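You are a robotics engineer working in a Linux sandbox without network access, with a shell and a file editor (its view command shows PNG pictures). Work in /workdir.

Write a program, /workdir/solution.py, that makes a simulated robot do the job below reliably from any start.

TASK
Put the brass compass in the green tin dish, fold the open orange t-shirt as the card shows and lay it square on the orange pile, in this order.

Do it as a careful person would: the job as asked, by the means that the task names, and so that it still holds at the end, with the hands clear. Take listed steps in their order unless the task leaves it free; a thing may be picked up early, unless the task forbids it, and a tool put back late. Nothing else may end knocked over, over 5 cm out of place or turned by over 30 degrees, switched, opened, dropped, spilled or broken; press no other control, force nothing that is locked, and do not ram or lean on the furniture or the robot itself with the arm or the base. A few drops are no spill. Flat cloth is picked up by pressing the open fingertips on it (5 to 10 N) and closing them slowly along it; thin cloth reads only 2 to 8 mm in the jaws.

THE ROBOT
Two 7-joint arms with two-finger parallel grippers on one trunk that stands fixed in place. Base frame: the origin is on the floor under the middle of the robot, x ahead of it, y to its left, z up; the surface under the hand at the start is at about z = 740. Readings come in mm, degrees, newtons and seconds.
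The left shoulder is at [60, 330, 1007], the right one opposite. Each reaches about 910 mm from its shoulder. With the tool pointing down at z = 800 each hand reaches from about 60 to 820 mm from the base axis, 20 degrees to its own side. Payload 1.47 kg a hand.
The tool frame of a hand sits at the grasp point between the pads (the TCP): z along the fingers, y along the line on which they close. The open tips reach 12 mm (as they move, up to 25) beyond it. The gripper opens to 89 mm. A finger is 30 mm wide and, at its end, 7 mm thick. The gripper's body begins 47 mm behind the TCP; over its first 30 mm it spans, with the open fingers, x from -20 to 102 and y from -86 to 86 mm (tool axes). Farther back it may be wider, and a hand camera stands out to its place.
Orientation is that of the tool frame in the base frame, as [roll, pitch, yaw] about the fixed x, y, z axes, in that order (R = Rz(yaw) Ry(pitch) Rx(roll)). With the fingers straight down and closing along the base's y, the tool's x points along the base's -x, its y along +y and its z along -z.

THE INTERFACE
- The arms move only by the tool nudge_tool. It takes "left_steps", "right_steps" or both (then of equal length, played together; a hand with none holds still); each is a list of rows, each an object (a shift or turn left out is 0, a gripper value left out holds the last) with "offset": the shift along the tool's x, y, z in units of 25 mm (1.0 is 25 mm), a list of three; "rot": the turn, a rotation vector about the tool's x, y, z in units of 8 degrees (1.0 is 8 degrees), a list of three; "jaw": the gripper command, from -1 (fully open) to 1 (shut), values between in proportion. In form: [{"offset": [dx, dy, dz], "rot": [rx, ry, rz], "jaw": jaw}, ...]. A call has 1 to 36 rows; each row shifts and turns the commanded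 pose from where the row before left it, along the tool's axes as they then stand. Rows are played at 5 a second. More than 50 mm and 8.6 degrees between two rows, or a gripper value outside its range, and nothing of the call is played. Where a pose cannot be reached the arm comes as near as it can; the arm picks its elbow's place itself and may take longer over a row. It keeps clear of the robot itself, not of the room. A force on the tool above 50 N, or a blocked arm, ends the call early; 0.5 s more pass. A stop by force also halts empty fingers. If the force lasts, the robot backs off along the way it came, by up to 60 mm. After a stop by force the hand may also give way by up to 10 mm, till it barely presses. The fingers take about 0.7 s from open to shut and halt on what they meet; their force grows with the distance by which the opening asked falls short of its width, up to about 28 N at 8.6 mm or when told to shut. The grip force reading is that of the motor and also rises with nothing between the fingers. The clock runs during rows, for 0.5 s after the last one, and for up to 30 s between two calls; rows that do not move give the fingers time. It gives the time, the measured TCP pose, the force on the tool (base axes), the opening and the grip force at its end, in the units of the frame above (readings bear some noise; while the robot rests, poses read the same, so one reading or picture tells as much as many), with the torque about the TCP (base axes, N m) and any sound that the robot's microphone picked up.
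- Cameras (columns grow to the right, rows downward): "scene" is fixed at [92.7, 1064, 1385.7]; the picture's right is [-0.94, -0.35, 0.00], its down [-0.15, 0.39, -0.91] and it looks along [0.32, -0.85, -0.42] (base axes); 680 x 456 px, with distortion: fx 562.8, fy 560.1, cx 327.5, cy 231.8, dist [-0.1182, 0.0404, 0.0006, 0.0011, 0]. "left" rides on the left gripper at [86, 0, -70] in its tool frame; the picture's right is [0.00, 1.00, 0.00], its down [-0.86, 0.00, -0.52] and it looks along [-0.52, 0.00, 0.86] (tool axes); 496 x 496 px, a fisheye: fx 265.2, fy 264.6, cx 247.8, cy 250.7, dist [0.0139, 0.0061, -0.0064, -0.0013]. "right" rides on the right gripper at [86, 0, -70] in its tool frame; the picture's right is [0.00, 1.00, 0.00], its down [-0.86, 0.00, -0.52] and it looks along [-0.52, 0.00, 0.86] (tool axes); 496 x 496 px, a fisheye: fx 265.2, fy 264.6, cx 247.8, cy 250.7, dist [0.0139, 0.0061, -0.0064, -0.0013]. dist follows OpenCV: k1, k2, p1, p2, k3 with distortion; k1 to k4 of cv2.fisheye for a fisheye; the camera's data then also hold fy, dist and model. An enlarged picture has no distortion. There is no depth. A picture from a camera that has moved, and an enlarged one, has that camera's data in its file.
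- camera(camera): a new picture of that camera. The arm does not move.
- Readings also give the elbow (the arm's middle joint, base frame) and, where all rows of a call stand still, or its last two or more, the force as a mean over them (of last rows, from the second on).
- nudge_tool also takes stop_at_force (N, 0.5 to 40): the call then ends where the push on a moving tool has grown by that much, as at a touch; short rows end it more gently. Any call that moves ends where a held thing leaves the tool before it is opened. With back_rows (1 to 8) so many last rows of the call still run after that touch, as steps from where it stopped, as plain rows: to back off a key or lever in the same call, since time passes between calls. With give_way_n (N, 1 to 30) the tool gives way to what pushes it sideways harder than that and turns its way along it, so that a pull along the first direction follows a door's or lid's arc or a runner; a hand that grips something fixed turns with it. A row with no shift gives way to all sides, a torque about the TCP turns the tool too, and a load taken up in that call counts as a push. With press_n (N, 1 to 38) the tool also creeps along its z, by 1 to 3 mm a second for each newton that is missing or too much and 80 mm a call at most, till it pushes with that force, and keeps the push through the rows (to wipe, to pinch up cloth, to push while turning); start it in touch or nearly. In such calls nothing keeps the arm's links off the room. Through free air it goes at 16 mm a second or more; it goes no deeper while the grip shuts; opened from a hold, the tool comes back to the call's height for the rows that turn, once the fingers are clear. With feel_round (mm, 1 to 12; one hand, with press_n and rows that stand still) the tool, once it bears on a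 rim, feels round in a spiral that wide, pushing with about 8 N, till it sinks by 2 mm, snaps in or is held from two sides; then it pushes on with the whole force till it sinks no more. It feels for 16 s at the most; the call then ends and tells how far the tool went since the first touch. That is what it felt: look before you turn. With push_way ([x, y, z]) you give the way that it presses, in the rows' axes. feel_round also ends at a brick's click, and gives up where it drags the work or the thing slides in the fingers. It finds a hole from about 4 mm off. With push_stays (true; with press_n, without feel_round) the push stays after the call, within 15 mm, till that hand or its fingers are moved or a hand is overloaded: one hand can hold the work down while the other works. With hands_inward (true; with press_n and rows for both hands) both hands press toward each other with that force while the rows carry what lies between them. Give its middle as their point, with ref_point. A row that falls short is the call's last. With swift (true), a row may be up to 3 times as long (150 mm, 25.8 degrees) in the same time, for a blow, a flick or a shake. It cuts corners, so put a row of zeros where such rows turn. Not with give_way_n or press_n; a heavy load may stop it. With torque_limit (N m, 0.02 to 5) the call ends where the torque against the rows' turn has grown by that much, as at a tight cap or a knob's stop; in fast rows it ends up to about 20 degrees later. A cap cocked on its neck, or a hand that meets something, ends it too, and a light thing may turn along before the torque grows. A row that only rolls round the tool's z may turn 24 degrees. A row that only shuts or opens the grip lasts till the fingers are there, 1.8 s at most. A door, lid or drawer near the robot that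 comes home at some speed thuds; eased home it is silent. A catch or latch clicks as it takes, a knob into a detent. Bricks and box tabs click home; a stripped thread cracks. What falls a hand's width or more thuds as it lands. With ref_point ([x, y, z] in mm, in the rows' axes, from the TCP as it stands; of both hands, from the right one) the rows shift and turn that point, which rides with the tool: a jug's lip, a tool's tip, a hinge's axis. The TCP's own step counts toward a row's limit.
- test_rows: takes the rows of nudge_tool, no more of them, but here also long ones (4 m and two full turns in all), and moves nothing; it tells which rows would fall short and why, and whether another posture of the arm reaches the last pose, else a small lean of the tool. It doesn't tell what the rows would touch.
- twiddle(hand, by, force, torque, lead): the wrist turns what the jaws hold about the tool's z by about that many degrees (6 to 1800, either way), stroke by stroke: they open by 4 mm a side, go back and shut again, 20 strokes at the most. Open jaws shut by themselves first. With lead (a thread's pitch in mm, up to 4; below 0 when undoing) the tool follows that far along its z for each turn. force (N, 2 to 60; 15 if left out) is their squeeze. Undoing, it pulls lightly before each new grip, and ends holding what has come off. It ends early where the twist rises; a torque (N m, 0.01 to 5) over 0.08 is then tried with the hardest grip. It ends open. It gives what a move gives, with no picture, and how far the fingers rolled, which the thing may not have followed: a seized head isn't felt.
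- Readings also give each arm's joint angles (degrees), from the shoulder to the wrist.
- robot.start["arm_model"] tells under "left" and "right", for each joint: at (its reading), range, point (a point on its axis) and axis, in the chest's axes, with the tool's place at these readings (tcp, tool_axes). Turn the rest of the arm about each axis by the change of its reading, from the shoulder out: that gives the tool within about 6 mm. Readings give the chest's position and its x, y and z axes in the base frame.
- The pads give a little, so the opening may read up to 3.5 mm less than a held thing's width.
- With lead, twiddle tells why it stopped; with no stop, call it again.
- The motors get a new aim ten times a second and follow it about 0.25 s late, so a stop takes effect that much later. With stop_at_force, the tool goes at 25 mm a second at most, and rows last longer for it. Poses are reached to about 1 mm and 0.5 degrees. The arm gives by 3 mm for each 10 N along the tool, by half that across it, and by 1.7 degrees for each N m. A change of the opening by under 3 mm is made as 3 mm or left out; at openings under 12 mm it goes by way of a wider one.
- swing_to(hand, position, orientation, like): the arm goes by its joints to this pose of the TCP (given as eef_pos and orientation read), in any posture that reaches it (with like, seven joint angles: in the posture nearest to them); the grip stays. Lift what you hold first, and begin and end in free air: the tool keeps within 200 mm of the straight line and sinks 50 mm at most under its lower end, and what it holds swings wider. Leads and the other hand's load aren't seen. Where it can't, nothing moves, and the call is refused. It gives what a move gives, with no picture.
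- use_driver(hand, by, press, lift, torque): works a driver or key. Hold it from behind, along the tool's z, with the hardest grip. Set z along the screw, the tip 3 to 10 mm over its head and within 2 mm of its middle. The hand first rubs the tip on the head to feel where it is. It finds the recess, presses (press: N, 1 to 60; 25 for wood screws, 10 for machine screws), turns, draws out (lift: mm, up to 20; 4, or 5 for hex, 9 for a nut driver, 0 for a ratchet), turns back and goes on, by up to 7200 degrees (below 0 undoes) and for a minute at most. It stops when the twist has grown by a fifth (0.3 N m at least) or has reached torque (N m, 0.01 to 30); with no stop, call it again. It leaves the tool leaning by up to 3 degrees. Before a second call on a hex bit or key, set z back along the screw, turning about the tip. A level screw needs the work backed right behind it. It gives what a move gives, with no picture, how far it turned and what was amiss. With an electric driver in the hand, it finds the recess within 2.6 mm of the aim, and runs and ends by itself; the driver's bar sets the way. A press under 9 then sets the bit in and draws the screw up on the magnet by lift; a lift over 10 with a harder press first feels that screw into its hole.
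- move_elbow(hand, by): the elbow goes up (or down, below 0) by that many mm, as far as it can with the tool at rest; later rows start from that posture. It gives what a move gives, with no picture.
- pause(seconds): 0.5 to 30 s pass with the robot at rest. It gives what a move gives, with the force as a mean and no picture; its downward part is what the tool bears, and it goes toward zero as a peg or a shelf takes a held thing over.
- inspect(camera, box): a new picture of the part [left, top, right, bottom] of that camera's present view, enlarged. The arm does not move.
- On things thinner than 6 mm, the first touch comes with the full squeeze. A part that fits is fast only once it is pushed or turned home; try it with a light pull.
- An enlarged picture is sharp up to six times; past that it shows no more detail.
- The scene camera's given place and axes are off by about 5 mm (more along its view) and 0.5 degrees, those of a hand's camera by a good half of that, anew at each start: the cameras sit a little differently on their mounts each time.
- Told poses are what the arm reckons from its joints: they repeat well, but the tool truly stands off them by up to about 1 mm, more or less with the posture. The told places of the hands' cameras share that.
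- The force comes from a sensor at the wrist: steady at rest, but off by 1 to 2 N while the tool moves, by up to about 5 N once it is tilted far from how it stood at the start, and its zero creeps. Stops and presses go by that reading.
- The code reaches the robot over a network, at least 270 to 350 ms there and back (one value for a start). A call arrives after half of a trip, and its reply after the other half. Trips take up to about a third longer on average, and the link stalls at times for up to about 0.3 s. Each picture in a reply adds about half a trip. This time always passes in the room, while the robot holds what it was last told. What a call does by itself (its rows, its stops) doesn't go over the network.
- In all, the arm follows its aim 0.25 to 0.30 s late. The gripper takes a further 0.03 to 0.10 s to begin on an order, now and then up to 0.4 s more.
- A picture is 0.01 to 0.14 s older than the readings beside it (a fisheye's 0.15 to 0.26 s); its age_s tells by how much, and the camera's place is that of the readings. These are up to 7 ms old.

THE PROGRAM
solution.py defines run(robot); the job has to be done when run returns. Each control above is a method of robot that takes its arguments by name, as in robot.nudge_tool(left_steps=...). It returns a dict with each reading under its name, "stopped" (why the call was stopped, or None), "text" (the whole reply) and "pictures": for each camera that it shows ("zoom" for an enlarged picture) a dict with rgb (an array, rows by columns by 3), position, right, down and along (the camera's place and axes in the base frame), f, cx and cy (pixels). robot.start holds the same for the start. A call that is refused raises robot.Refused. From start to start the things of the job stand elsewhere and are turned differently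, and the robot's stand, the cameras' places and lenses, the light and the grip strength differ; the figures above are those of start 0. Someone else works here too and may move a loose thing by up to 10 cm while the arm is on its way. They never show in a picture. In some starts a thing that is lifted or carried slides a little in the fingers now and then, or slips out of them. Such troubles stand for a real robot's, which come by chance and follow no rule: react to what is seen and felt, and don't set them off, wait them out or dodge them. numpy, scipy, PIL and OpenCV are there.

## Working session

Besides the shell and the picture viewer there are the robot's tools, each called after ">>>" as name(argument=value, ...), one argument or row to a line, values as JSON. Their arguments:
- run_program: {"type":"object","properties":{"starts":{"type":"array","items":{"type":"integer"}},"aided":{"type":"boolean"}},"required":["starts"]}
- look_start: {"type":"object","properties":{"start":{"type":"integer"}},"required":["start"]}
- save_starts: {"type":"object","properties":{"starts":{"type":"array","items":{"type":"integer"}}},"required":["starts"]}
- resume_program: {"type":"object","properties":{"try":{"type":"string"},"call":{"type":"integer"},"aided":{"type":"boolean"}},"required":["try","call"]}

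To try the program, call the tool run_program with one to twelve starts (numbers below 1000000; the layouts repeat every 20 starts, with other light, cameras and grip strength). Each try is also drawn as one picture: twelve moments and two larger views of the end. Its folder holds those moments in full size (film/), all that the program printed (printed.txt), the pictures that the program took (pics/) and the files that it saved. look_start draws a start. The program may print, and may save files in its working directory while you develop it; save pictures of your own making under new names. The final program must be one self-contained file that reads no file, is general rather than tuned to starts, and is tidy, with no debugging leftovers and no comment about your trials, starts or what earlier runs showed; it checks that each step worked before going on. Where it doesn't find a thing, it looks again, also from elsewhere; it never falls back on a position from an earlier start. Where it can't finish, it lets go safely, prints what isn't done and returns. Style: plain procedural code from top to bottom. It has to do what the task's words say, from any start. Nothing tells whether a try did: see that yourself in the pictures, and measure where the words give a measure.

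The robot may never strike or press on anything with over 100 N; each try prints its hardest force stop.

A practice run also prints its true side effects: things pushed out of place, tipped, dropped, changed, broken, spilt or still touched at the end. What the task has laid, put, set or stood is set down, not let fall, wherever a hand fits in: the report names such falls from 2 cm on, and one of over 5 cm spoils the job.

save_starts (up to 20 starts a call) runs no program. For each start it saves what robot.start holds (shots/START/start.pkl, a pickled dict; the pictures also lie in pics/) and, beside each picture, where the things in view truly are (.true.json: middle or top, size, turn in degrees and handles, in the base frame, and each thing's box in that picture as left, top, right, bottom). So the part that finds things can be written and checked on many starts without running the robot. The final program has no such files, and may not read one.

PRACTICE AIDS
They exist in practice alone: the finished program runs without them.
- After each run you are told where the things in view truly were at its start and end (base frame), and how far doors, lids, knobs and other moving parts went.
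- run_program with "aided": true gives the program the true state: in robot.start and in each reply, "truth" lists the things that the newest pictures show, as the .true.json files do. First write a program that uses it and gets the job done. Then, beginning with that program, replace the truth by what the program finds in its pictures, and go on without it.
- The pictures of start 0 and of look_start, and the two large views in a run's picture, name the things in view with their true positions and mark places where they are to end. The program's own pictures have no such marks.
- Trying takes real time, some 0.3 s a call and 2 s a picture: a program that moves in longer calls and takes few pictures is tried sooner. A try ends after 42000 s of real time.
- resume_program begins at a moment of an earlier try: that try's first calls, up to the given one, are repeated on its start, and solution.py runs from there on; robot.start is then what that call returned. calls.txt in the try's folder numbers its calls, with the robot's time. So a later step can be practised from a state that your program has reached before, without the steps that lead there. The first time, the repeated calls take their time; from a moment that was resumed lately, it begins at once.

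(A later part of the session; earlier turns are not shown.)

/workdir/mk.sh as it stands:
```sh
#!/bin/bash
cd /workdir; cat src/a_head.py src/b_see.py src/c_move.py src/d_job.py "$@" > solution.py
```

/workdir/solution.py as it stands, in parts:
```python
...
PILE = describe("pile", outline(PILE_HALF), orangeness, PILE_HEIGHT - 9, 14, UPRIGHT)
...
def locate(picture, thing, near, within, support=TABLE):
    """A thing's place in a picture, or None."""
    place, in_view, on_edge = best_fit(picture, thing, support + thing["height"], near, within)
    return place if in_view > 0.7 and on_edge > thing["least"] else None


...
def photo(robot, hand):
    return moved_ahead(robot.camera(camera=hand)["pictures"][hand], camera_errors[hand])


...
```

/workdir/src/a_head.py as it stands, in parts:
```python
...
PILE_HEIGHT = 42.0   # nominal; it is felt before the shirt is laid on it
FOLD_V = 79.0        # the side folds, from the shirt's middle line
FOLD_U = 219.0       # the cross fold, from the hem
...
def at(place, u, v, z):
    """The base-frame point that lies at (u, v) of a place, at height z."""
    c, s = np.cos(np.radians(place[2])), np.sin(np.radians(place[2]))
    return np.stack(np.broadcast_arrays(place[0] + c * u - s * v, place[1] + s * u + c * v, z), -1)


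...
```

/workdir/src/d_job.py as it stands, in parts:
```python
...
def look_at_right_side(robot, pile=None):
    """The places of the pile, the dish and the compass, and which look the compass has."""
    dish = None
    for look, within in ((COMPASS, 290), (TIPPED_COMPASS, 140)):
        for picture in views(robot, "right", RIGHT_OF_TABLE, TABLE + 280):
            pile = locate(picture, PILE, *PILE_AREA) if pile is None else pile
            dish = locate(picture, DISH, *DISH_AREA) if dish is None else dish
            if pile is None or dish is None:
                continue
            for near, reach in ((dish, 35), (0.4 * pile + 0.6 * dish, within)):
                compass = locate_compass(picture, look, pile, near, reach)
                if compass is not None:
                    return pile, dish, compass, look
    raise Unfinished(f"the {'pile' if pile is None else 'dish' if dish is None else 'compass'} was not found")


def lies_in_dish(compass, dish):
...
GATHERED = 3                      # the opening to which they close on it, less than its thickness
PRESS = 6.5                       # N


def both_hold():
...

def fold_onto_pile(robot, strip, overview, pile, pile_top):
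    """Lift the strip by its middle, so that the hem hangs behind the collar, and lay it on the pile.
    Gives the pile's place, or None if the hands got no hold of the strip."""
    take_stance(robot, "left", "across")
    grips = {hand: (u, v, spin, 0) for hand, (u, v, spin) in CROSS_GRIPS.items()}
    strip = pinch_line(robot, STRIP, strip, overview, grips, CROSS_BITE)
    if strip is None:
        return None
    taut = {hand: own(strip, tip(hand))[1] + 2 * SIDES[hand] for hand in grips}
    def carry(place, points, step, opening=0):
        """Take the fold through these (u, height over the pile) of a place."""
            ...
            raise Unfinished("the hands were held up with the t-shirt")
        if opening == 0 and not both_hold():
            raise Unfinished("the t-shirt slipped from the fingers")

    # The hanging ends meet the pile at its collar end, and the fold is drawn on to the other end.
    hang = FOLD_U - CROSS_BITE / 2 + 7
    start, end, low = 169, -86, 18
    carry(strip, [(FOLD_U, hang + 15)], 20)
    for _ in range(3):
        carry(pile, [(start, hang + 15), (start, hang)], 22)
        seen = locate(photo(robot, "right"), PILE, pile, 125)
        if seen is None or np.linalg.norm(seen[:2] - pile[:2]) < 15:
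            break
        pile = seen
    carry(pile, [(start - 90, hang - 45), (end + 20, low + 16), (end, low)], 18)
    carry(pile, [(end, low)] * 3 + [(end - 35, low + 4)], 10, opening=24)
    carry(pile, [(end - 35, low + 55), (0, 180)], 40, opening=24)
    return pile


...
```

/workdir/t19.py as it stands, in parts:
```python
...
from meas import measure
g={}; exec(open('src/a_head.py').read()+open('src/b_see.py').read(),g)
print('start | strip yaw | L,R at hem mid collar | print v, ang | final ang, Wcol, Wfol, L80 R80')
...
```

View /workdir/view/a.jpg

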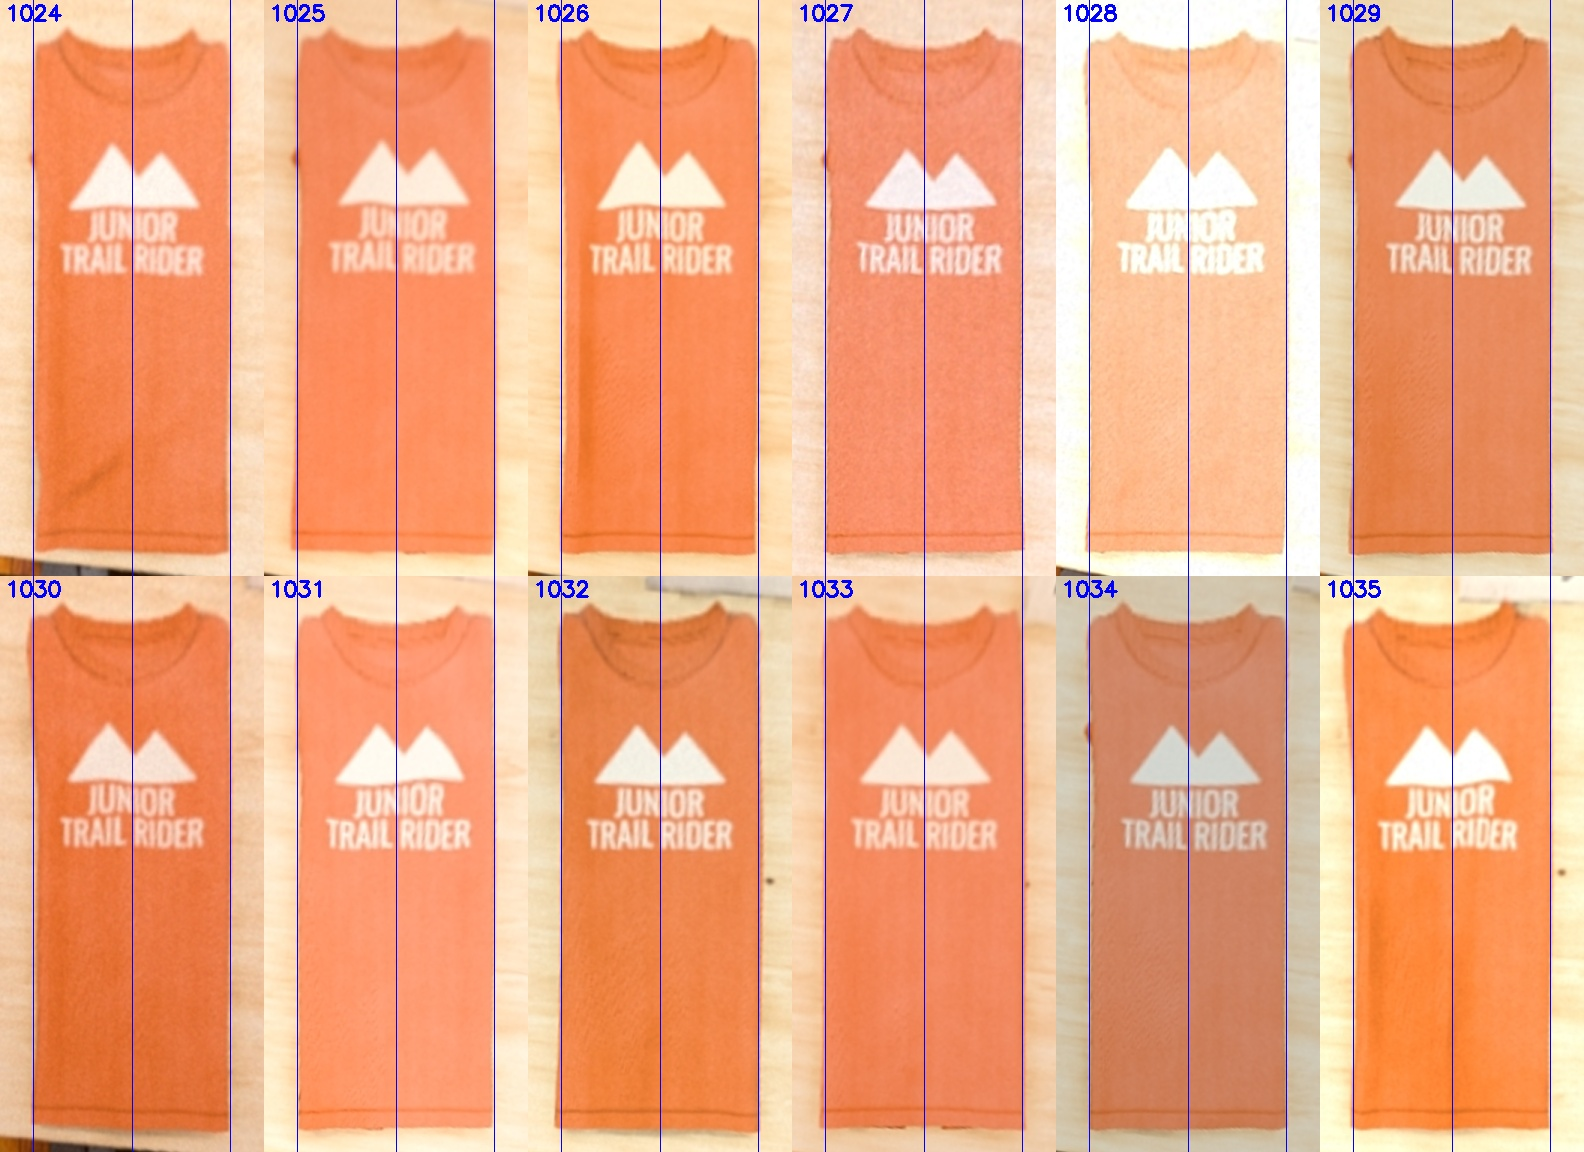

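```bash
cd /workdir && sed -n 1,16p exp/v6.py; ls runs/018_start88/pics | grep png | tr '\n' ' '; echo; ls runs/021_start1024/film; grep -h -E "BEFORE|LIFT|HANG|LAID|VARIANT|final top" runs/019_start12[0-3]/log.txt
```

```text
def tlog(robot,tag,F):
    t=robot.truth.get("orange t-shirt")
    if t: P=np.array(t["own_corners"]+[t["neck"]]+[tip("left"),tip("right")]); log("  ",tag,np.round(np.c_[own(F,P),P[:,2]]).astype(int).tolist())
_loc2=locate
def setV(V):
    global FOLD_V
    FOLD_V=V; H=[(-1, 0), (-1, V + 3), (422, V + 2), (426, 68), (437, 54), (424, 30), (421, 0)]
    HALF_SHIRT["outline"]=outline(OPEN_HALF,H); STRIP["outline"]=outline(H)
def hang_hook(robot):
    global locate
    def l(picture,thing,near,within,*a):
        import sys
        if sys._getframe(1).f_code.co_name=="fold_onto_pile": tlog(robot,"HANG",near)
        return _loc2(picture,thing,near,within,*a)
    locate=l
def variant(robot,k):
000_left.png 000_right.png 000_scene.png 005_right.png 007_right.png 015_left.png 023_right.png 031_left.png 034_left.png 035_right.png 048_left.png 051_left.png 052_right.png 064_left.png 068_right.png 072_left.png 073_right.png 082_right.png 092_zoom.png 095_right.png 097_right.png 
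00_0s.png
01_13s.png
02_25s.png
03_38s.png
04_52s.png
05_66s.png
06_84s.png
07_98s.png
08_111s.png
09_127s.png
10_149s.png
11_161s.png
VARIANT slow V 77 sweep 35
   BEFORE [[1, 9, 742], [2, -3, 742], [343, 79, 746], [345, -13, 745], [430, 7, 742], [244, 158, 919], [46, -160, 1020]]
   LIFT [[202, 23, 802], [216, -19, 791], [211, 30, 866], [229, -21, 890], [257, 10, 811], [221, 63, 999], [221, -64, 998]]
   HANG [[148, 21, 788], [164, -22, 777], [156, 29, 853], [175, -23, 876], [195, 8, 796], [169, 61, 985], [170, -67, 985]]
   LAID [[99, 29, 788], [108, -37, 794], [38, 31, 791], [24, -24, 800], [102, 6, 791], [-86, 60, 798], [-85, -67, 799]]
   final top 815.0 pile_top 780.4 pile [ 419.2 -123.8    6.9] centre [-9. -2.] corners [[99.0, 29.0], [108.0, -37.0], [36.0, 31.0], [21.0, -24.0]] neck [98.  6.]
VARIANT fast V 77 sweep 8
   BEFORE [[-3, 10, 742], [5, -3, 742], [332, 26, 757], [326, -14, 745], [427, 7, 742], [268, 162, 920], [30, -248, 1020]]
   LAID [[94, 21, 798], [101, -37, 790], [34, 24, 802], [13, -25, 795], [103, -2, 791], [-85, 61, 799], [-86, -66, 798]]
   final top 818.0 pile_top 780.2 pile [ 363.6 -212.6    8.5] centre [-5. -5.] corners [[95.0, 21.0], [101.0, -37.0], [35.0, 24.0], [14.0, -25.0]] neck [104.  -2.]
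VARIANT slow V 81 sweep 8
   BEFORE [[-2, 30, 742], [-2, -17, 741], [335, 68, 741], [337, -48, 745], [426, 2, 742], [225, 148, 920], [15, -333, 1021]]
   LIFT [[228, 33, 792], [216, -26, 792], [228, 39, 869], [228, -63, 889], [250, -9, 817], [222, 67, 1000], [222, -68, 999]]
   HANG [[162, 34, 775], [157, -26, 775], [173, 38, 854], [175, -64, 873], [191, -10, 802], [169, 65, 985], [170, -71, 984]]
   LAID [[106, 39, 791], [105, -36, 794], [38, 36, 791], [25, -67, 797], [96, -15, 790], [-86, 64, 800], [-86, -71, 800]]
   final top 815.0 pile_top 780.9 pile [ 430.3 -265.8   22.1] centre [-6. -9.] corners [[107.0, 39.0], [105.0, -36.0], [38.0, 36.0], [27.0, -66.0]] neck [ 97. -16.]
VARIANT fast V 81 sweep 35
   BEFORE [[0, 16, 742], [7, -19, 742], [349, 74, 741], [338, -26, 745], [434, 11, 742], [187, 191, 920], [43, -254, 1020]]
   LAID [[108, 48, 787], [104, -39, 790], [46, 7, 787], [26, -46, 794], [104, 0, 788], [-85, 64, 798], [-86, -71, 799]]
   final top 814.0 pile_top 779.9 pile [ 451.8 -238.2    1.7] centre [-5. -4.] corners [[109.0, 48.0], [104.0, -39.0], [46.0, 7.0], [26.0, -46.0]] neck [102.   1.]
```

```bash
cd /workdir && python t19.py 20 19 16 2>&1 | tail -40
```

```text
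start | strip yaw | L,R at hem mid collar | print v, ang | final ang, Wcol, Wfol, L80 R80
1012 |  11.7 |   84  -82   82  -85   84  -82 | 278.1  -6.2  -0.8 |   1.0 195.0 173.0  93.5 -101.5
1013 |   8.3 |   86  -82   82  -84   84  -82 | 281.0  -6.8  -0.2 |  -0.8 201.5 170.0 101.0 -100.5
1014 |   6.0 |   87  -83   82  -82   86  -82 | 281.0  -1.7  -0.5 |  -0.2 192.0 170.5 105.0 -87.0
1015 |   5.5 |   85  -82   82  -84   84  -79 | 282.5   2.2  -0.5 |  -2.0 194.0 172.5  94.0 -100.0
1016 |   6.9 |   85  -82   83  -84   86  -82 | 276.9  -3.7  -0.8 |  -1.5 199.5 170.0 105.0 -94.5
1017 |   6.4 |   84  -82   82  -86   87  -80 | 278.0  -1.7   0.0 |  -1.2 199.5 174.5 104.0 -95.5
1018 |   8.6 |   85  -82   80  -82   84  -80 | 278.7  -6.8  -0.8 |  -4.8 198.5 166.0 101.5 -97.0
1019 |   6.5 |   82  -80   80  -82   86  -83 | 277.4  -0.1  -1.5 |   2.0 189.5 169.0 106.0 -83.5
1020 |  11.4 |   92  -85   86  -84   84  -84 | 281.4  -6.2  -1.8 |  -1.2 203.5 180.0 104.5 -99.0
1021 |   7.9 |   88  -84   81  -82   83  -82 | 278.2  -7.1  -0.8 |  -1.5 201.0 171.5 104.0 -97.0
1022 |   8.7 |   82  -82   82  -81   83  -81 | 280.3  -8.2  -2.8 |  -3.8 195.5 164.0 105.0 -90.5
1023 |   6.9 |   84  -82   80  -83   82  -81 | 280.0  -3.1  -1.2 |   1.0 191.0 163.5  90.0 -101.0
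120 |  10.7 |   81  -79   75  -80   78  -80 | 279.4  -2.1  -0.5 |   0.5 174.0 169.0  82.5 -91.5
121 |   8.2 |   82  -80   78  -81   74  -79 | 282.6  -3.5   1.0 |   0.2 180.0 170.5  83.0 -97.0
122 |   8.4 |   84  -82   82  -83   84  -80 | 277.8  -4.2  -1.2 |  -2.5 197.5 171.5  93.5 -104.0
123 |   6.9 |   88  -86   84  -82   80  -82 | 280.6   3.1   2.2 |  -0.5 196.0 169.0 100.0 -96.0
124 |   5.3 |   86  -82   70  -80   66  -82 | 285.6   3.8 -10.0 |   2.2 181.5 162.5  94.5 -87.0
125 |   9.4 |   85  -80   80  -83   84  -80 | 282.0  -3.5  -0.2 |   3.8 190.0 176.0  92.0 -98.0
126 |   4.9 |   86  -82   82  -85   86  -82 | 280.3   3.4   0.8 |   0.0 205.5 172.5 101.0 -104.5
127 |   5.4 |   85  -81   82  -83   88  -82 | 281.1   1.5   1.2 |   0.0 204.5 173.0 110.5 -94.0
128 |  10.3 |   84  -82   81  -84   83  -81 | 281.4   4.3   2.2 |   0.8 184.0 166.5  90.5 -93.5
129 |   7.8 |   80  -79   80  -80   80  -81 | 280.8   9.3  -0.5 |   2.0 191.0 166.5 101.5 -89.5
130 |   6.7 |   79  -80   80  -82   84  -83 | 278.0  -4.9   1.5 |  -3.2 194.0 180.5  85.5 -108.5
131 |   9.0 |   90  -82   83  -85   82  -83 | 278.7   0.6   1.2 |   3.0 194.5 173.0  90.0 -104.5
1000 |   9.0 |   87  -84   84  -86   88  -85 | 278.7  -4.3  -2.5 |  -2.5 209.5 176.0  99.5 -110.0
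Traceback (most recent call last):
  File "/workdir/t19.py", line 13, in <module>
    s=.5; im=plane(P,np.r_[p[:2],0]+Rz(p[2])@[220,0,0],p[2],748,240,110,s).astype(float)
                           ~^^^^
TypeError: 'NoneType' object is not subscriptable
```

```bash
cd /workdir && python - <<'E'
import re
p='src/a_head.py'; s=open(p).read()
s=s.replace("FOLD_V = 79.0 ","FOLD_V = 77.0 "); open(p,'w').write(s)
p='src/d_job.py'; s=open(p).read()
s=s.replace("""PRESS = 6.5                       # N
""","""PRESS = 6.5                       # N
LAY_TRIM = (1, -2)                # the line along which the hands lay the shirt, as (v, yaw) of the pile
""")
old=s[s.index("    for _ in range(3):\n        carry(pile, [(start, hang + 15)"):s.index("    return pile\n\n\ndef fold_and_stack")]
new='''    for _ in range(3):
        line = np.r_[at(pile, 0, LAY_TRIM[0], 0)[:2], pile[2] + LAY_TRIM[1]]
        carry(line, [(start, hang + 15), (start, hang)], 22)
        seen = locate(photo(robot, "right"), PILE, pile, 125)
        if seen is None or np.linalg.norm(seen[:2] - pile[:2]) < 15:
            break
        pile = seen
    carry(line, [(start - 90, hang - 45), (end + 20, low + 16), (end, low)], 18)
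    carry(line, [(end, low)] * 3 + [(end - 35, low + 4)], 10, opening=24)
    carry(line, [(end - 35, low + 55), (0, 180)], 40, opening=24)
'''
s=s.replace(old,new); open(p,'w').write(s)
E
./mk.sh; diff solution.py old/solution_021.py; python -c "import solution"
```

```text
23c23
< FOLD_V = 77.0        # the side folds, from the shirt's middle line
---
> FOLD_V = 79.0        # the side folds, from the shirt's middle line
534d533
< LAY_TRIM = (1, -2)                # the line along which the hands lay the shirt, as (v, yaw) of the pile
655,656c654
<         line = np.r_[at(pile, 0, LAY_TRIM[0], 0)[:2], pile[2] + LAY_TRIM[1]]
<         carry(line, [(start, hang + 15), (start, hang)], 22)
---
>         carry(pile, [(start, hang + 15), (start, hang)], 22)
661,663c659,661
<     carry(line, [(start - 90, hang - 45), (end + 20, low + 16), (end, low)], 18)
<     carry(line, [(end, low)] * 3 + [(end - 35, low + 4)], 10, opening=24)
<     carry(line, [(end - 35, low + 55), (0, 180)], 40, opening=24)
---
>     carry(pile, [(start - 90, hang - 45), (end + 20, low + 16), (end, low)], 18)
>     carry(pile, [(end, low)] * 3 + [(end - 35, low + 4)], 10, opening=24)
>     carry(pile, [(end - 35, low + 55), (0, 180)], 40, opening=24)
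```

```bash
cd /workdir && python - <<'E'
p='src/d_job.py'; s=open(p).read()
s=s.replace("""LAY_TRIM = (1, -2)                # the line along which the hands lay the shirt, as (v, yaw) of the pile
""","")
s=s.replace("""        line = np.r_[at(pile, 0, LAY_TRIM[0], 0)[:2], pile[2] + LAY_TRIM[1]]
        carry(line, [(start, hang + 15), (start, hang)], 22)
""","""        carry(lay_line(pile), [(start, hang + 15), (start, hang)], 22)
""")
s=s.replace("""        pile = seen
    carry(line, [(start - 90""","""        pile = seen
    line = lay_line(pile)
    carry(line, [(start - 90""")
s=s.replace('''def fold_onto_pile(''','''def lay_line(pile):
    """The line along which the hands lay the shirt: the pile's middle line, trimmed a little."""
    return np.r_[at(pile, 0, 1, 0)[:2], pile[2] - 2]


def fold_onto_pile(''')
open(p,'w').write(s)
E
./mk.sh; diff solution.py old/solution_021.py; python -c "import solution; print(solution.lay_line(solution.np.array([400.,-100,10])))"
```

```text
23c23
< FOLD_V = 77.0        # the side folds, from the shirt's middle line
---
> FOLD_V = 79.0        # the side folds, from the shirt's middle line
626,630d625
< def lay_line(pile):
<     """The line along which the hands lay the shirt: the pile's middle line, trimmed a little."""
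<     return np.r_[at(pile, 0, 1, 0)[:2], pile[2] - 2]
< 
< 
659c654
<         carry(lay_line(pile), [(start, hang + 15), (start, hang)], 22)
---
>         carry(pile, [(start, hang + 15), (start, hang)], 22)
664,667c659,661
<     line = lay_line(pile)
<     carry(line, [(start - 90, hang - 45), (end + 20, low + 16), (end, low)], 18)
<     carry(line, [(end, low)] * 3 + [(end - 35, low + 4)], 10, opening=24)
<     carry(line, [(end - 35, low + 55), (0, 180)], 40, opening=24)
---
>     carry(pile, [(start - 90, hang - 45), (end + 20, low + 16), (end, low)], 18)
>     carry(pile, [(end, low)] * 3 + [(end - 35, low + 4)], 10, opening=24)
>     carry(pile, [(end - 35, low + 55), (0, 180)], 40, opening=24)
[399.82635182 -99.01519225   8.        ]
```

>>> run_program(
  starts=[1036,1037,1038,1039,1040,1041,1042,1043,1044,1045,1046,1047],
)

```text
start 1036: the program ran to its end; ended at 168 s after 76 calls; force stops 0; side effects: none; picture: runs/022_start1036/film.png
truly, at the start (base frame, mm): brass compass middle [388.0, -221.0, 791.0], turned -63.0 degrees; compass dish top [609.0, -144.0, 744.0], turned -98.0 degrees; orange t-shirt middle [471.0, 216.0, 742.0], its own corners (two of the hem, then the upper outer ends) [[221.0, 353.0, 742.0], [262.0, 22.0, 742.0], [616.0, -21.0, 743.0], [554.0, 480.0, 743.0]], the middle of its top edge [672.0, 241.0, 742.0], 100% lying open; folded orange t-shirt middle [393.0, -226.0, 771.0], turned -87.0 degrees; folded orange t-shirt middle [404.0, -220.0, 750.0], turned -90.0 degrees; green tin dish middle [609.0, -144.0, 750.0], turned -98.0 degrees; folding card middle [788.0, -76.0, 873.0], turned -87.0 degrees
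truly, at the end (base frame, mm): brass compass middle [608.0, -143.0, 753.0], turned -71.0 degrees; compass dish top [609.0, -144.0, 744.0], turned -98.0 degrees; orange t-shirt middle [386.0, -221.0, 794.0], its own corners (two of the hem, then the upper outer ends) [[492.0, -190.0, 791.0], [489.0, -245.0, 795.0], [424.0, -220.0, 799.0], [418.0, -215.0, 804.0]], the middle of its top edge [495.0, -210.0, 790.0], 26% lying open; folded orange t-shirt middle [393.0, -226.0, 771.0], turned -87.0 degrees; folded orange t-shirt middle [404.0, -220.0, 750.0], turned -90.0 degrees; green tin dish middle [609.0, -144.0, 750.0], turned -98.0 degrees
Done: the compass is in the dish and the folded t-shirt lies on the pile.

start 1037: the program ran to its end; ended at 159 s after 76 calls; force stops 0; side effects: none; picture: runs/022_start1037/film.png
truly, at the start (base frame, mm): brass compass middle [338.0, -149.0, 791.0], turned -63.0 degrees; compass dish top [570.0, -193.0, 744.0], turned -78.0 degrees; orange t-shirt middle [471.0, 266.0, 742.0], its own corners (two of the hem, then the upper outer ends) [[221.0, 403.0, 742.0], [262.0, 72.0, 742.0], [616.0, 29.0, 743.0], [554.0, 530.0, 743.0]], the middle of its top edge [672.0, 290.0, 742.0], 100% lying open; folded orange t-shirt middle [343.0, -154.0, 771.0], turned -87.0 degrees; folded orange t-shirt middle [354.0, -148.0, 750.0], turned -89.0 degrees; green tin dish middle [570.0, -193.0, 750.0], turned -78.0 degrees
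truly, at the end (base frame, mm): brass compass middle [571.0, -195.0, 753.0], turned -51.0 degrees; compass dish top [570.0, -193.0, 744.0], turned -78.0 degrees; orange t-shirt middle [337.0, -153.0, 794.0], its own corners (two of the hem, then the upper outer ends) [[444.0, -115.0, 790.0], [454.0, -194.0, 791.0], [377.0, -99.0, 791.0], [377.0, -196.0, 794.0]], the middle of its top edge [442.0, -158.0, 789.0], 26% lying open; folded orange t-shirt middle [343.0, -154.0, 771.0], turned -87.0 degrees; folded orange t-shirt middle [354.0, -148.0, 750.0], turned -89.0 degrees; green tin dish middle [570.0, -193.0, 750.0], turned -78.0 degrees; folding card middle [784.0, -102.0, 873.0], turned -93.0 degrees
Done: the compass is in the dish and the folded t-shirt lies on the pile.

start 1038: the program ran to its end; ended at 98 s after 53 calls; force stops 0; side effects: brass compass was let fall 3 cm into its place; picture: runs/022_start1038/film.png
truly, at the start (base frame, mm): brass compass middle [426.0, -194.0, 791.0], turned -72.0 degrees; compass dish top [647.0, -200.0, 744.0], turned -102.0 degrees; orange t-shirt middle [521.0, 166.0, 742.0], its own corners (two of the hem, then the upper outer ends) [[271.0, 303.0, 742.0], [312.0, -28.0, 742.0], [666.0, -71.0, 743.0], [604.0, 431.0, 743.0]], the middle of its top edge [722.0, 191.0, 742.0], 100% lying open; folded orange t-shirt middle [431.0, -200.0, 771.0], turned -96.0 degrees; folded orange t-shirt middle [441.0, -202.0, 750.0], turned -99.0 degrees; green tin dish middle [647.0, -200.0, 750.0], turned -102.0 degrees
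truly, at the end (base frame, mm): brass compass middle [577.0, -195.0, 759.0], turned -81.0 degrees; compass dish top [650.0, -200.0, 744.0], turned -102.0 degrees; orange t-shirt middle [521.0, 166.0, 742.0], its own corners (two of the hem, then the upper outer ends) [[271.0, 303.0, 742.0], [312.0, -28.0, 742.0], [666.0, -71.0, 743.0], [604.0, 431.0, 743.0]], the middle of its top edge [722.0, 191.0, 742.0], 100% lying open; green tin dish middle [650.0, -200.0, 750.0], turned -102.0 degrees; folded orange t-shirt middle [430.0, -200.0, 771.0], turned -96.0 degrees; folded orange t-shirt middle [440.0, -202.0, 750.0], turned -99.0 degrees; folding card middle [842.0, -181.0, 873.0], turned -88.0 degrees
Not done: put the compass in the dish; fold the t-shirt and lay it square on the pile (the compass would not stay in the dish).

start 1039: the program ran to its end; ended at 164 s after 76 calls; force stops 0; side effects: none; picture: runs/022_start1039/film.png
truly, at the start (base frame, mm): brass compass middle [378.0, -155.0, 791.0], turned -56.0 degrees; compass dish top [594.0, -264.0, 744.0], turned -96.0 degrees; orange t-shirt middle [471.0, 216.0, 742.0], its own corners (two of the hem, then the upper outer ends) [[221.0, 353.0, 742.0], [262.0, 22.0, 742.0], [616.0, -21.0, 743.0], [554.0, 480.0, 743.0]], the middle of its top edge [672.0, 241.0, 742.0], 100% lying open; folded orange t-shirt middle [383.0, -159.0, 771.0], turned -80.0 degrees; folded orange t-shirt middle [394.0, -147.0, 750.0], turned -82.0 degrees; green tin dish middle [594.0, -264.0, 750.0], turned -96.0 degrees; folding card middle [787.0, -142.0, 873.0], turned -88.0 degrees
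truly, at the end (base frame, mm): brass compass middle [596.0, -265.0, 753.0], turned -65.0 degrees; compass dish top [594.0, -264.0, 744.0], turned -96.0 degrees; orange t-shirt middle [376.0, -160.0, 794.0], its own corners (two of the hem, then the upper outer ends) [[480.0, -118.0, 790.0], [484.0, -176.0, 791.0], [422.0, -146.0, 786.0], [417.0, -183.0, 793.0]], the middle of its top edge [483.0, -139.0, 790.0], 27% lying open; folded orange t-shirt middle [383.0, -159.0, 771.0], turned -80.0 degrees; folded orange t-shirt middle [394.0, -147.0, 750.0], turned -82.0 degrees; green tin dish middle [594.0, -264.0, 750.0], turned -96.0 degrees; folding card middle [787.0, -142.0, 873.0], turned -88.0 degrees
Done: the compass is in the dish and the folded t-shirt lies on the pile.

start 1040: the program ran to its end; ended at 164 s after 76 calls; force stops 0; side effects: none; picture: runs/022_start1040/film.png
truly, at the start (base frame, mm): brass compass middle [410.0, -119.0, 791.0], turned -60.0 degrees; compass dish top [671.0, -208.0, 744.0], turned -109.0 degrees; orange t-shirt middle [503.0, 269.0, 742.0], its own corners (two of the hem, then the upper outer ends) [[253.0, 406.0, 742.0], [293.0, 76.0, 742.0], [647.0, 32.0, 743.0], [586.0, 533.0, 743.0]], the middle of its top edge [704.0, 293.0, 742.0], 100% lying open; folded orange t-shirt middle [415.0, -123.0, 771.0], turned -83.0 degrees; folded orange t-shirt middle [427.0, -115.0, 750.0], turned -86.0 degrees; green tin dish middle [671.0, -208.0, 750.0], turned -109.0 degrees
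truly, at the end (base frame, mm): brass compass middle [672.0, -212.0, 753.0], turned -80.0 degrees; compass dish top [671.0, -208.0, 744.0], turned -109.0 degrees; orange t-shirt middle [413.0, -125.0, 794.0], its own corners (two of the hem, then the upper outer ends) [[515.0, -84.0, 789.0], [520.0, -143.0, 791.0], [451.0, -74.0, 791.0], [459.0, -159.0, 794.0]], the middle of its top edge [523.0, -114.0, 788.0], 27% lying open; folded orange t-shirt middle [415.0, -124.0, 771.0], turned -83.0 degrees; folded orange t-shirt middle [427.0, -115.0, 750.0], turned -86.0 degrees; green tin dish middle [671.0, -208.0, 750.0], turned -109.0 degrees
Done: the compass is in the dish and the folded t-shirt lies on the pile.

start 1041: the program ran to its end; ended at 158 s after 76 calls; force stops 0; side effects: none; picture: runs/022_start1041/film.png
truly, at the start (base frame, mm): brass compass middle [354.0, -209.0, 791.0], turned -58.0 degrees; compass dish top [596.0, -239.0, 744.0], turned -113.0 degrees; orange t-shirt middle [471.0, 166.0, 742.0], its own corners (two of the hem, then the upper outer ends) [[221.0, 303.0, 742.0], [262.0, -28.0, 742.0], [616.0, -71.0, 743.0], [554.0, 430.0, 743.0]], the middle of its top edge [672.0, 191.0, 742.0], 100% lying open; folded orange t-shirt middle [359.0, -213.0, 771.0], turned -82.0 degrees; folded orange t-shirt middle [371.0, -202.0, 750.0], turned -84.0 degrees; green tin dish middle [596.0, -239.0, 750.0], turned -113.0 degrees; folding card middle [785.0, -140.0, 873.0], turned -92.0 degrees
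truly, at the end (base frame, mm): brass compass middle [597.0, -240.0, 753.0], turned -80.0 degrees; compass dish top [596.0, -239.0, 744.0], turned -113.0 degrees; orange t-shirt middle [353.0, -209.0, 794.0], its own corners (two of the hem, then the upper outer ends) [[454.0, -180.0, 796.0], [465.0, -233.0, 789.0], [401.0, -190.0, 799.0], [376.0, -165.0, 792.0]], the middle of its top edge [461.0, -188.0, 795.0], 26% lying open; folded orange t-shirt middle [359.0, -213.0, 771.0], turned -82.0 degrees; folded orange t-shirt middle [371.0, -203.0, 750.0], turned -84.0 degrees; green tin dish middle [596.0, -239.0, 750.0], turned -113.0 degrees; folding card middle [785.0, -140.0, 873.0], turned -92.0 degrees
Done: the compass is in the dish and the folded t-shirt lies on the pile.

start 1042: the program ran to its end; ended at 164 s after 76 calls; force stops 0; side effects: none; picture: runs/022_start1042/film.png
truly, at the start (base frame, mm): brass compass middle [425.0, -266.0, 791.0], turned -44.0 degrees; compass dish top [649.0, -274.0, 744.0], turned -80.0 degrees; orange t-shirt middle [512.0, 180.0, 742.0], its own corners (two of the hem, then the upper outer ends) [[262.0, 317.0, 742.0], [303.0, -14.0, 742.0], [657.0, -56.0, 743.0], [595.0, 444.0, 743.0]], the middle of its top edge [713.0, 205.0, 742.0], 100% lying open; folded orange t-shirt middle [431.0, -269.0, 771.0], turned -68.0 degrees; folded orange t-shirt middle [439.0, -261.0, 750.0], turned -70.0 degrees; green tin dish middle [649.0, -274.0, 750.0], turned -80.0 degrees
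truly, at the end (base frame, mm): brass compass middle [647.0, -274.0, 753.0], turned -33.0 degrees; compass dish top [649.0, -274.0, 744.0], turned -80.0 degrees; orange t-shirt middle [419.0, -263.0, 795.0], its own corners (two of the hem, then the upper outer ends) [[510.0, -208.0, 797.0], [543.0, -269.0, 792.0], [457.0, -252.0, 801.0], [446.0, -261.0, 798.0]], the middle of its top edge [512.0, -210.0, 800.0], 26% lying open; folded orange t-shirt middle [431.0, -269.0, 771.0], turned -68.0 degrees; folded orange t-shirt middle [439.0, -261.0, 750.0], turned -70.0 degrees; green tin dish middle [649.0, -274.0, 750.0], turned -80.0 degrees
Done: the compass is in the dish and the folded t-shirt lies on the pile.

start 1043: the program ran to its end; ended at 161 s after 76 calls; force stops 0; side effects: none; picture: runs/022_start1043/film.png
truly, at the start (base frame, mm): brass compass middle [445.0, -240.0, 791.0], turned -65.0 degrees; compass dish top [684.0, -304.0, 744.0], turned -92.0 degrees; orange t-shirt middle [553.0, 149.0, 742.0], its own corners (two of the hem, then the upper outer ends) [[304.0, 287.0, 742.0], [343.0, -43.0, 742.0], [696.0, -88.0, 743.0], [637.0, 413.0, 743.0]], the middle of its top edge [754.0, 173.0, 742.0], 100% lying open; folded orange t-shirt middle [450.0, -244.0, 771.0], turned -88.0 degrees; folded orange t-shirt middle [460.0, -240.0, 750.0], turned -91.0 degrees; green tin dish middle [684.0, -304.0, 750.0], turned -92.0 degrees
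truly, at the end (base frame, mm): brass compass middle [682.0, -306.0, 753.0], turned -67.0 degrees; compass dish top [684.0, -304.0, 744.0], turned -92.0 degrees; orange t-shirt middle [450.0, -243.0, 793.0], its own corners (two of the hem, then the upper outer ends) [[555.0, -222.0, 791.0], [559.0, -280.0, 791.0], [510.0, -198.0, 791.0], [502.0, -286.0, 794.0]], the middle of its top edge [551.0, -237.0, 792.0], 26% lying open; folded orange t-shirt middle [450.0, -244.0, 771.0], turned -88.0 degrees; folded orange t-shirt middle [460.0, -240.0, 750.0], turned -91.0 degrees; green tin dish middle [684.0, -304.0, 750.0], turned -92.0 degrees
Done: the compass is in the dish and the folded t-shirt lies on the pile.

start 1044: the program ran to its end; ended at 163 s after 76 calls; force stops 0; side effects: none; picture: runs/022_start1044/film.png
truly, at the start (base frame, mm): brass compass middle [378.0, -116.0, 791.0], turned -68.0 degrees; compass dish top [597.0, -225.0, 744.0], turned -96.0 degrees; orange t-shirt middle [455.0, 203.0, 742.0], its own corners (two of the hem, then the upper outer ends) [[206.0, 342.0, 742.0], [244.0, 12.0, 742.0], [597.0, -35.0, 743.0], [541.0, 466.0, 743.0]], the middle of its top edge [657.0, 226.0, 742.0], 100% lying open; green tin dish middle [597.0, -225.0, 750.0], turned -96.0 degrees; folding card middle [785.0, -139.0, 873.0], turned -95.0 degrees; folded orange t-shirt middle [383.0, -121.0, 771.0], turned -92.0 degrees; folded orange t-shirt middle [393.0, -119.0, 750.0], turned -94.0 degrees
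truly, at the end (base frame, mm): brass compass middle [601.0, -228.0, 753.0], turned -72.0 degrees; compass dish top [597.0, -225.0, 744.0], turned -96.0 degrees; orange t-shirt middle [379.0, -116.0, 794.0], its own corners (two of the hem, then the upper outer ends) [[486.0, -98.0, 791.0], [486.0, -146.0, 795.0], [415.0, -78.0, 802.0], [410.0, -142.0, 794.0]], the middle of its top edge [488.0, -118.0, 791.0], 26% lying open; folded orange t-shirt middle [383.0, -121.0, 771.0], turned -92.0 degrees; folded orange t-shirt middle [393.0, -119.0, 750.0], turned -94.0 degrees; green tin dish middle [597.0, -225.0, 750.0], turned -96.0 degrees; folding card middle [785.0, -139.0, 873.0], turned -95.0 degrees
Done: the compass is in the dish and the folded t-shirt lies on the pile.

start 1045: the program ran to its end; ended at 173 s after 76 calls; force stops 0; side effects: none; picture: runs/022_start1045/film.png
truly, at the start (base frame, mm): brass compass middle [394.0, -259.0, 791.0], turned -60.0 degrees; compass dish top [669.0, -198.0, 744.0], turned -97.0 degrees; orange t-shirt middle [521.0, 166.0, 742.0], its own corners (two of the hem, then the upper outer ends) [[271.0, 303.0, 742.0], [312.0, -28.0, 742.0], [666.0, -71.0, 743.0], [604.0, 430.0, 743.0]], the middle of its top edge [722.0, 190.0, 742.0], 100% lying open; folded orange t-shirt middle [399.0, -263.0, 771.0], turned -83.0 degrees; folded orange t-shirt middle [411.0, -254.0, 750.0], turned -86.0 degrees; green tin dish middle [669.0, -198.0, 750.0], turned -97.0 degrees; folding card middle [851.0, -72.0, 873.0], turned -91.0 degrees
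truly, at the end (base frame, mm): brass compass middle [669.0, -199.0, 753.0], turned -66.0 degrees; compass dish top [669.0, -198.0, 744.0], turned -97.0 degrees; orange t-shirt middle [391.0, -259.0, 795.0], its own corners (two of the hem, then the upper outer ends) [[495.0, -230.0, 791.0], [500.0, -275.0, 791.0], [423.0, -198.0, 791.0], [441.0, -296.0, 796.0]], the middle of its top edge [496.0, -246.0, 792.0], 26% lying open; folded orange t-shirt middle [399.0, -263.0, 771.0], turned -83.0 degrees; folded orange t-shirt middle [411.0, -254.0, 750.0], turned -86.0 degrees; green tin dish middle [669.0, -198.0, 750.0], turned -97.0 degrees
Done: the compass is in the dish and the folded t-shirt lies on the pile.

start 1046: the program ran to its end; ended at 165 s after 76 calls; force stops 0; side effects: none; picture: runs/022_start1046/film.png
truly, at the start (base frame, mm): brass compass middle [380.0, -145.0, 791.0], turned -69.0 degrees; compass dish top [597.0, -192.0, 744.0], turned -101.0 degrees; orange t-shirt middle [471.0, 216.0, 742.0], its own corners (two of the hem, then the upper outer ends) [[221.0, 353.0, 742.0], [262.0, 22.0, 742.0], [616.0, -21.0, 743.0], [554.0, 480.0, 743.0]], the middle of its top edge [672.0, 241.0, 742.0], 100% lying open; folded orange t-shirt middle [384.0, -150.0, 771.0], turned -93.0 degrees; folded orange t-shirt middle [394.0, -150.0, 750.0], turned -95.0 degrees; green tin dish middle [597.0, -192.0, 750.0], turned -101.0 degrees; folding card middle [771.0, -163.0, 873.0], turned -90.0 degrees
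truly, at the end (base frame, mm): brass compass middle [598.0, -190.0, 753.0], turned -80.0 degrees; compass dish top [597.0, -192.0, 744.0], turned -101.0 degrees; orange t-shirt middle [381.0, -148.0, 794.0], its own corners (two of the hem, then the upper outer ends) [[490.0, -121.0, 791.0], [483.0, -183.0, 794.0], [414.0, -146.0, 801.0], [421.0, -179.0, 793.0]], the middle of its top edge [491.0, -153.0, 790.0], 28% lying open; folded orange t-shirt middle [384.0, -150.0, 771.0], turned -93.0 degrees; folded orange t-shirt middle [394.0, -150.0, 750.0], turned -95.0 degrees; green tin dish middle [597.0, -192.0, 750.0], turned -101.0 degrees; folding card middle [771.0, -163.0, 873.0], turned -90.0 degrees
Done: the compass is in the dish and the folded t-shirt lies on the pile.

start 1047: the program ran to its end; ended at 170 s after 76 calls; force stops 0; side effects: none; picture: runs/022_start1047/film.png
truly, at the start (base frame, mm): brass compass middle [398.0, -258.0, 791.0], turned -60.0 degrees; compass dish top [628.0, -244.0, 744.0], turned -96.0 degrees; orange t-shirt middle [521.0, 166.0, 742.0], its own corners (two of the hem, then the upper outer ends) [[271.0, 303.0, 742.0], [312.0, -28.0, 742.0], [666.0, -71.0, 743.0], [604.0, 431.0, 743.0]], the middle of its top edge [722.0, 191.0, 742.0], 100% lying open; folded orange t-shirt middle [403.0, -262.0, 771.0], turned -84.0 degrees; green tin dish middle [628.0, -244.0, 750.0], turned -96.0 degrees; folded orange t-shirt middle [415.0, -254.0, 750.0], turned -86.0 degrees; folding card middle [832.0, -181.0, 873.0], turned -87.0 degrees
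truly, at the end (base frame, mm): brass compass middle [627.0, -247.0, 753.0], turned -66.0 degrees; compass dish top [628.0, -244.0, 744.0], turned -96.0 degrees; orange t-shirt middle [395.0, -264.0, 794.0], its own corners (two of the hem, then the upper outer ends) [[500.0, -231.0, 796.0], [501.0, -282.0, 792.0], [442.0, -249.0, 787.0], [436.0, -294.0, 794.0]], the middle of its top edge [502.0, -250.0, 794.0], 27% lying open; folded orange t-shirt middle [403.0, -262.0, 771.0], turned -84.0 degrees; folded orange t-shirt middle [415.0, -254.0, 750.0], turned -86.0 degrees; green tin dish middle [628.0, -244.0, 750.0], turned -96.0 degrees
Done: the compass is in the dish and the folded t-shirt lies on the pile.
```

```bash
cd /workdir; cat runs/022_start1038/calls.txt | cut -c1-170; ls runs/022_start1038 runs/022_start1038/pics | grep -v json | tr '\n' ' '
```

```text
1 2.1 s swing_to
2 2.4 s camera
3 5.2 s swing_to
4 5.6 s camera
5 8.2 s nudge_tool
6 8.5 s camera
7 11.8 s nudge_tool
8 12.1 s camera
9 13.9 s nudge_tool
10 15.8 s nudge_tool
11 17.8 s nudge_tool
12 18.9 s nudge_tool
13 21.1 s nudge_tool
14 21.4 s camera
15 23.3 s nudge_tool
16 24.6 s nudge_tool
17 27.2 s nudge_tool
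18 27.6 s camera
19 31.6 s nudge_tool
20 31.9 s camera
21 34.2 s nudge_tool
22 35.9 s nudge_tool
23 37.6 s nudge_tool
24 40.0 s nudge_tool
25 40.3 s camera
26 45.1 s nudge_tool
27 45.5 s camera
28 47.7 s nudge_tool
29 49.5 s nudge_tool
30 51.8 s nudge_tool
31 54.2 s nudge_tool
32 54.6 s camera
33 59.6 s nudge_tool
34 60.0 s camera
35 62.4 s nudge_tool
36 64.2 s nudge_tool
37 66.5 s nudge_tool
38 69.0 s nudge_tool
39 69.4 s camera
40 74.3 s nudge_tool
41 74.7 s camera
42 77.0 s nudge_tool
43 78.8 s nudge_tool
44 81.1 s nudge_tool
45 83.5 s nudge_tool
46 83.9 s camera
47 88.9 s nudge_tool
48 89.2 s camera
49 91.6 s nudge_tool
50 93.4 s nudge_tool
51 95.8 s nudge_tool
52 96.8 s nudge_tool
53 98.3 s nudge_tool
runs/022_start1038: calls.txt film film.png pics printed.txt solution.py  runs/022_start1038/pics: 000_left.png 000_right.png 000_scene.png 002_right.png 005_left.png 007_right.png 010_right.png 017_left.png 022_right.png 025_right.png 031_right.png 034_right.png 040_right.png 043_right.png 049_right.png 052_right.png 058_right.png 061_right.png 
```

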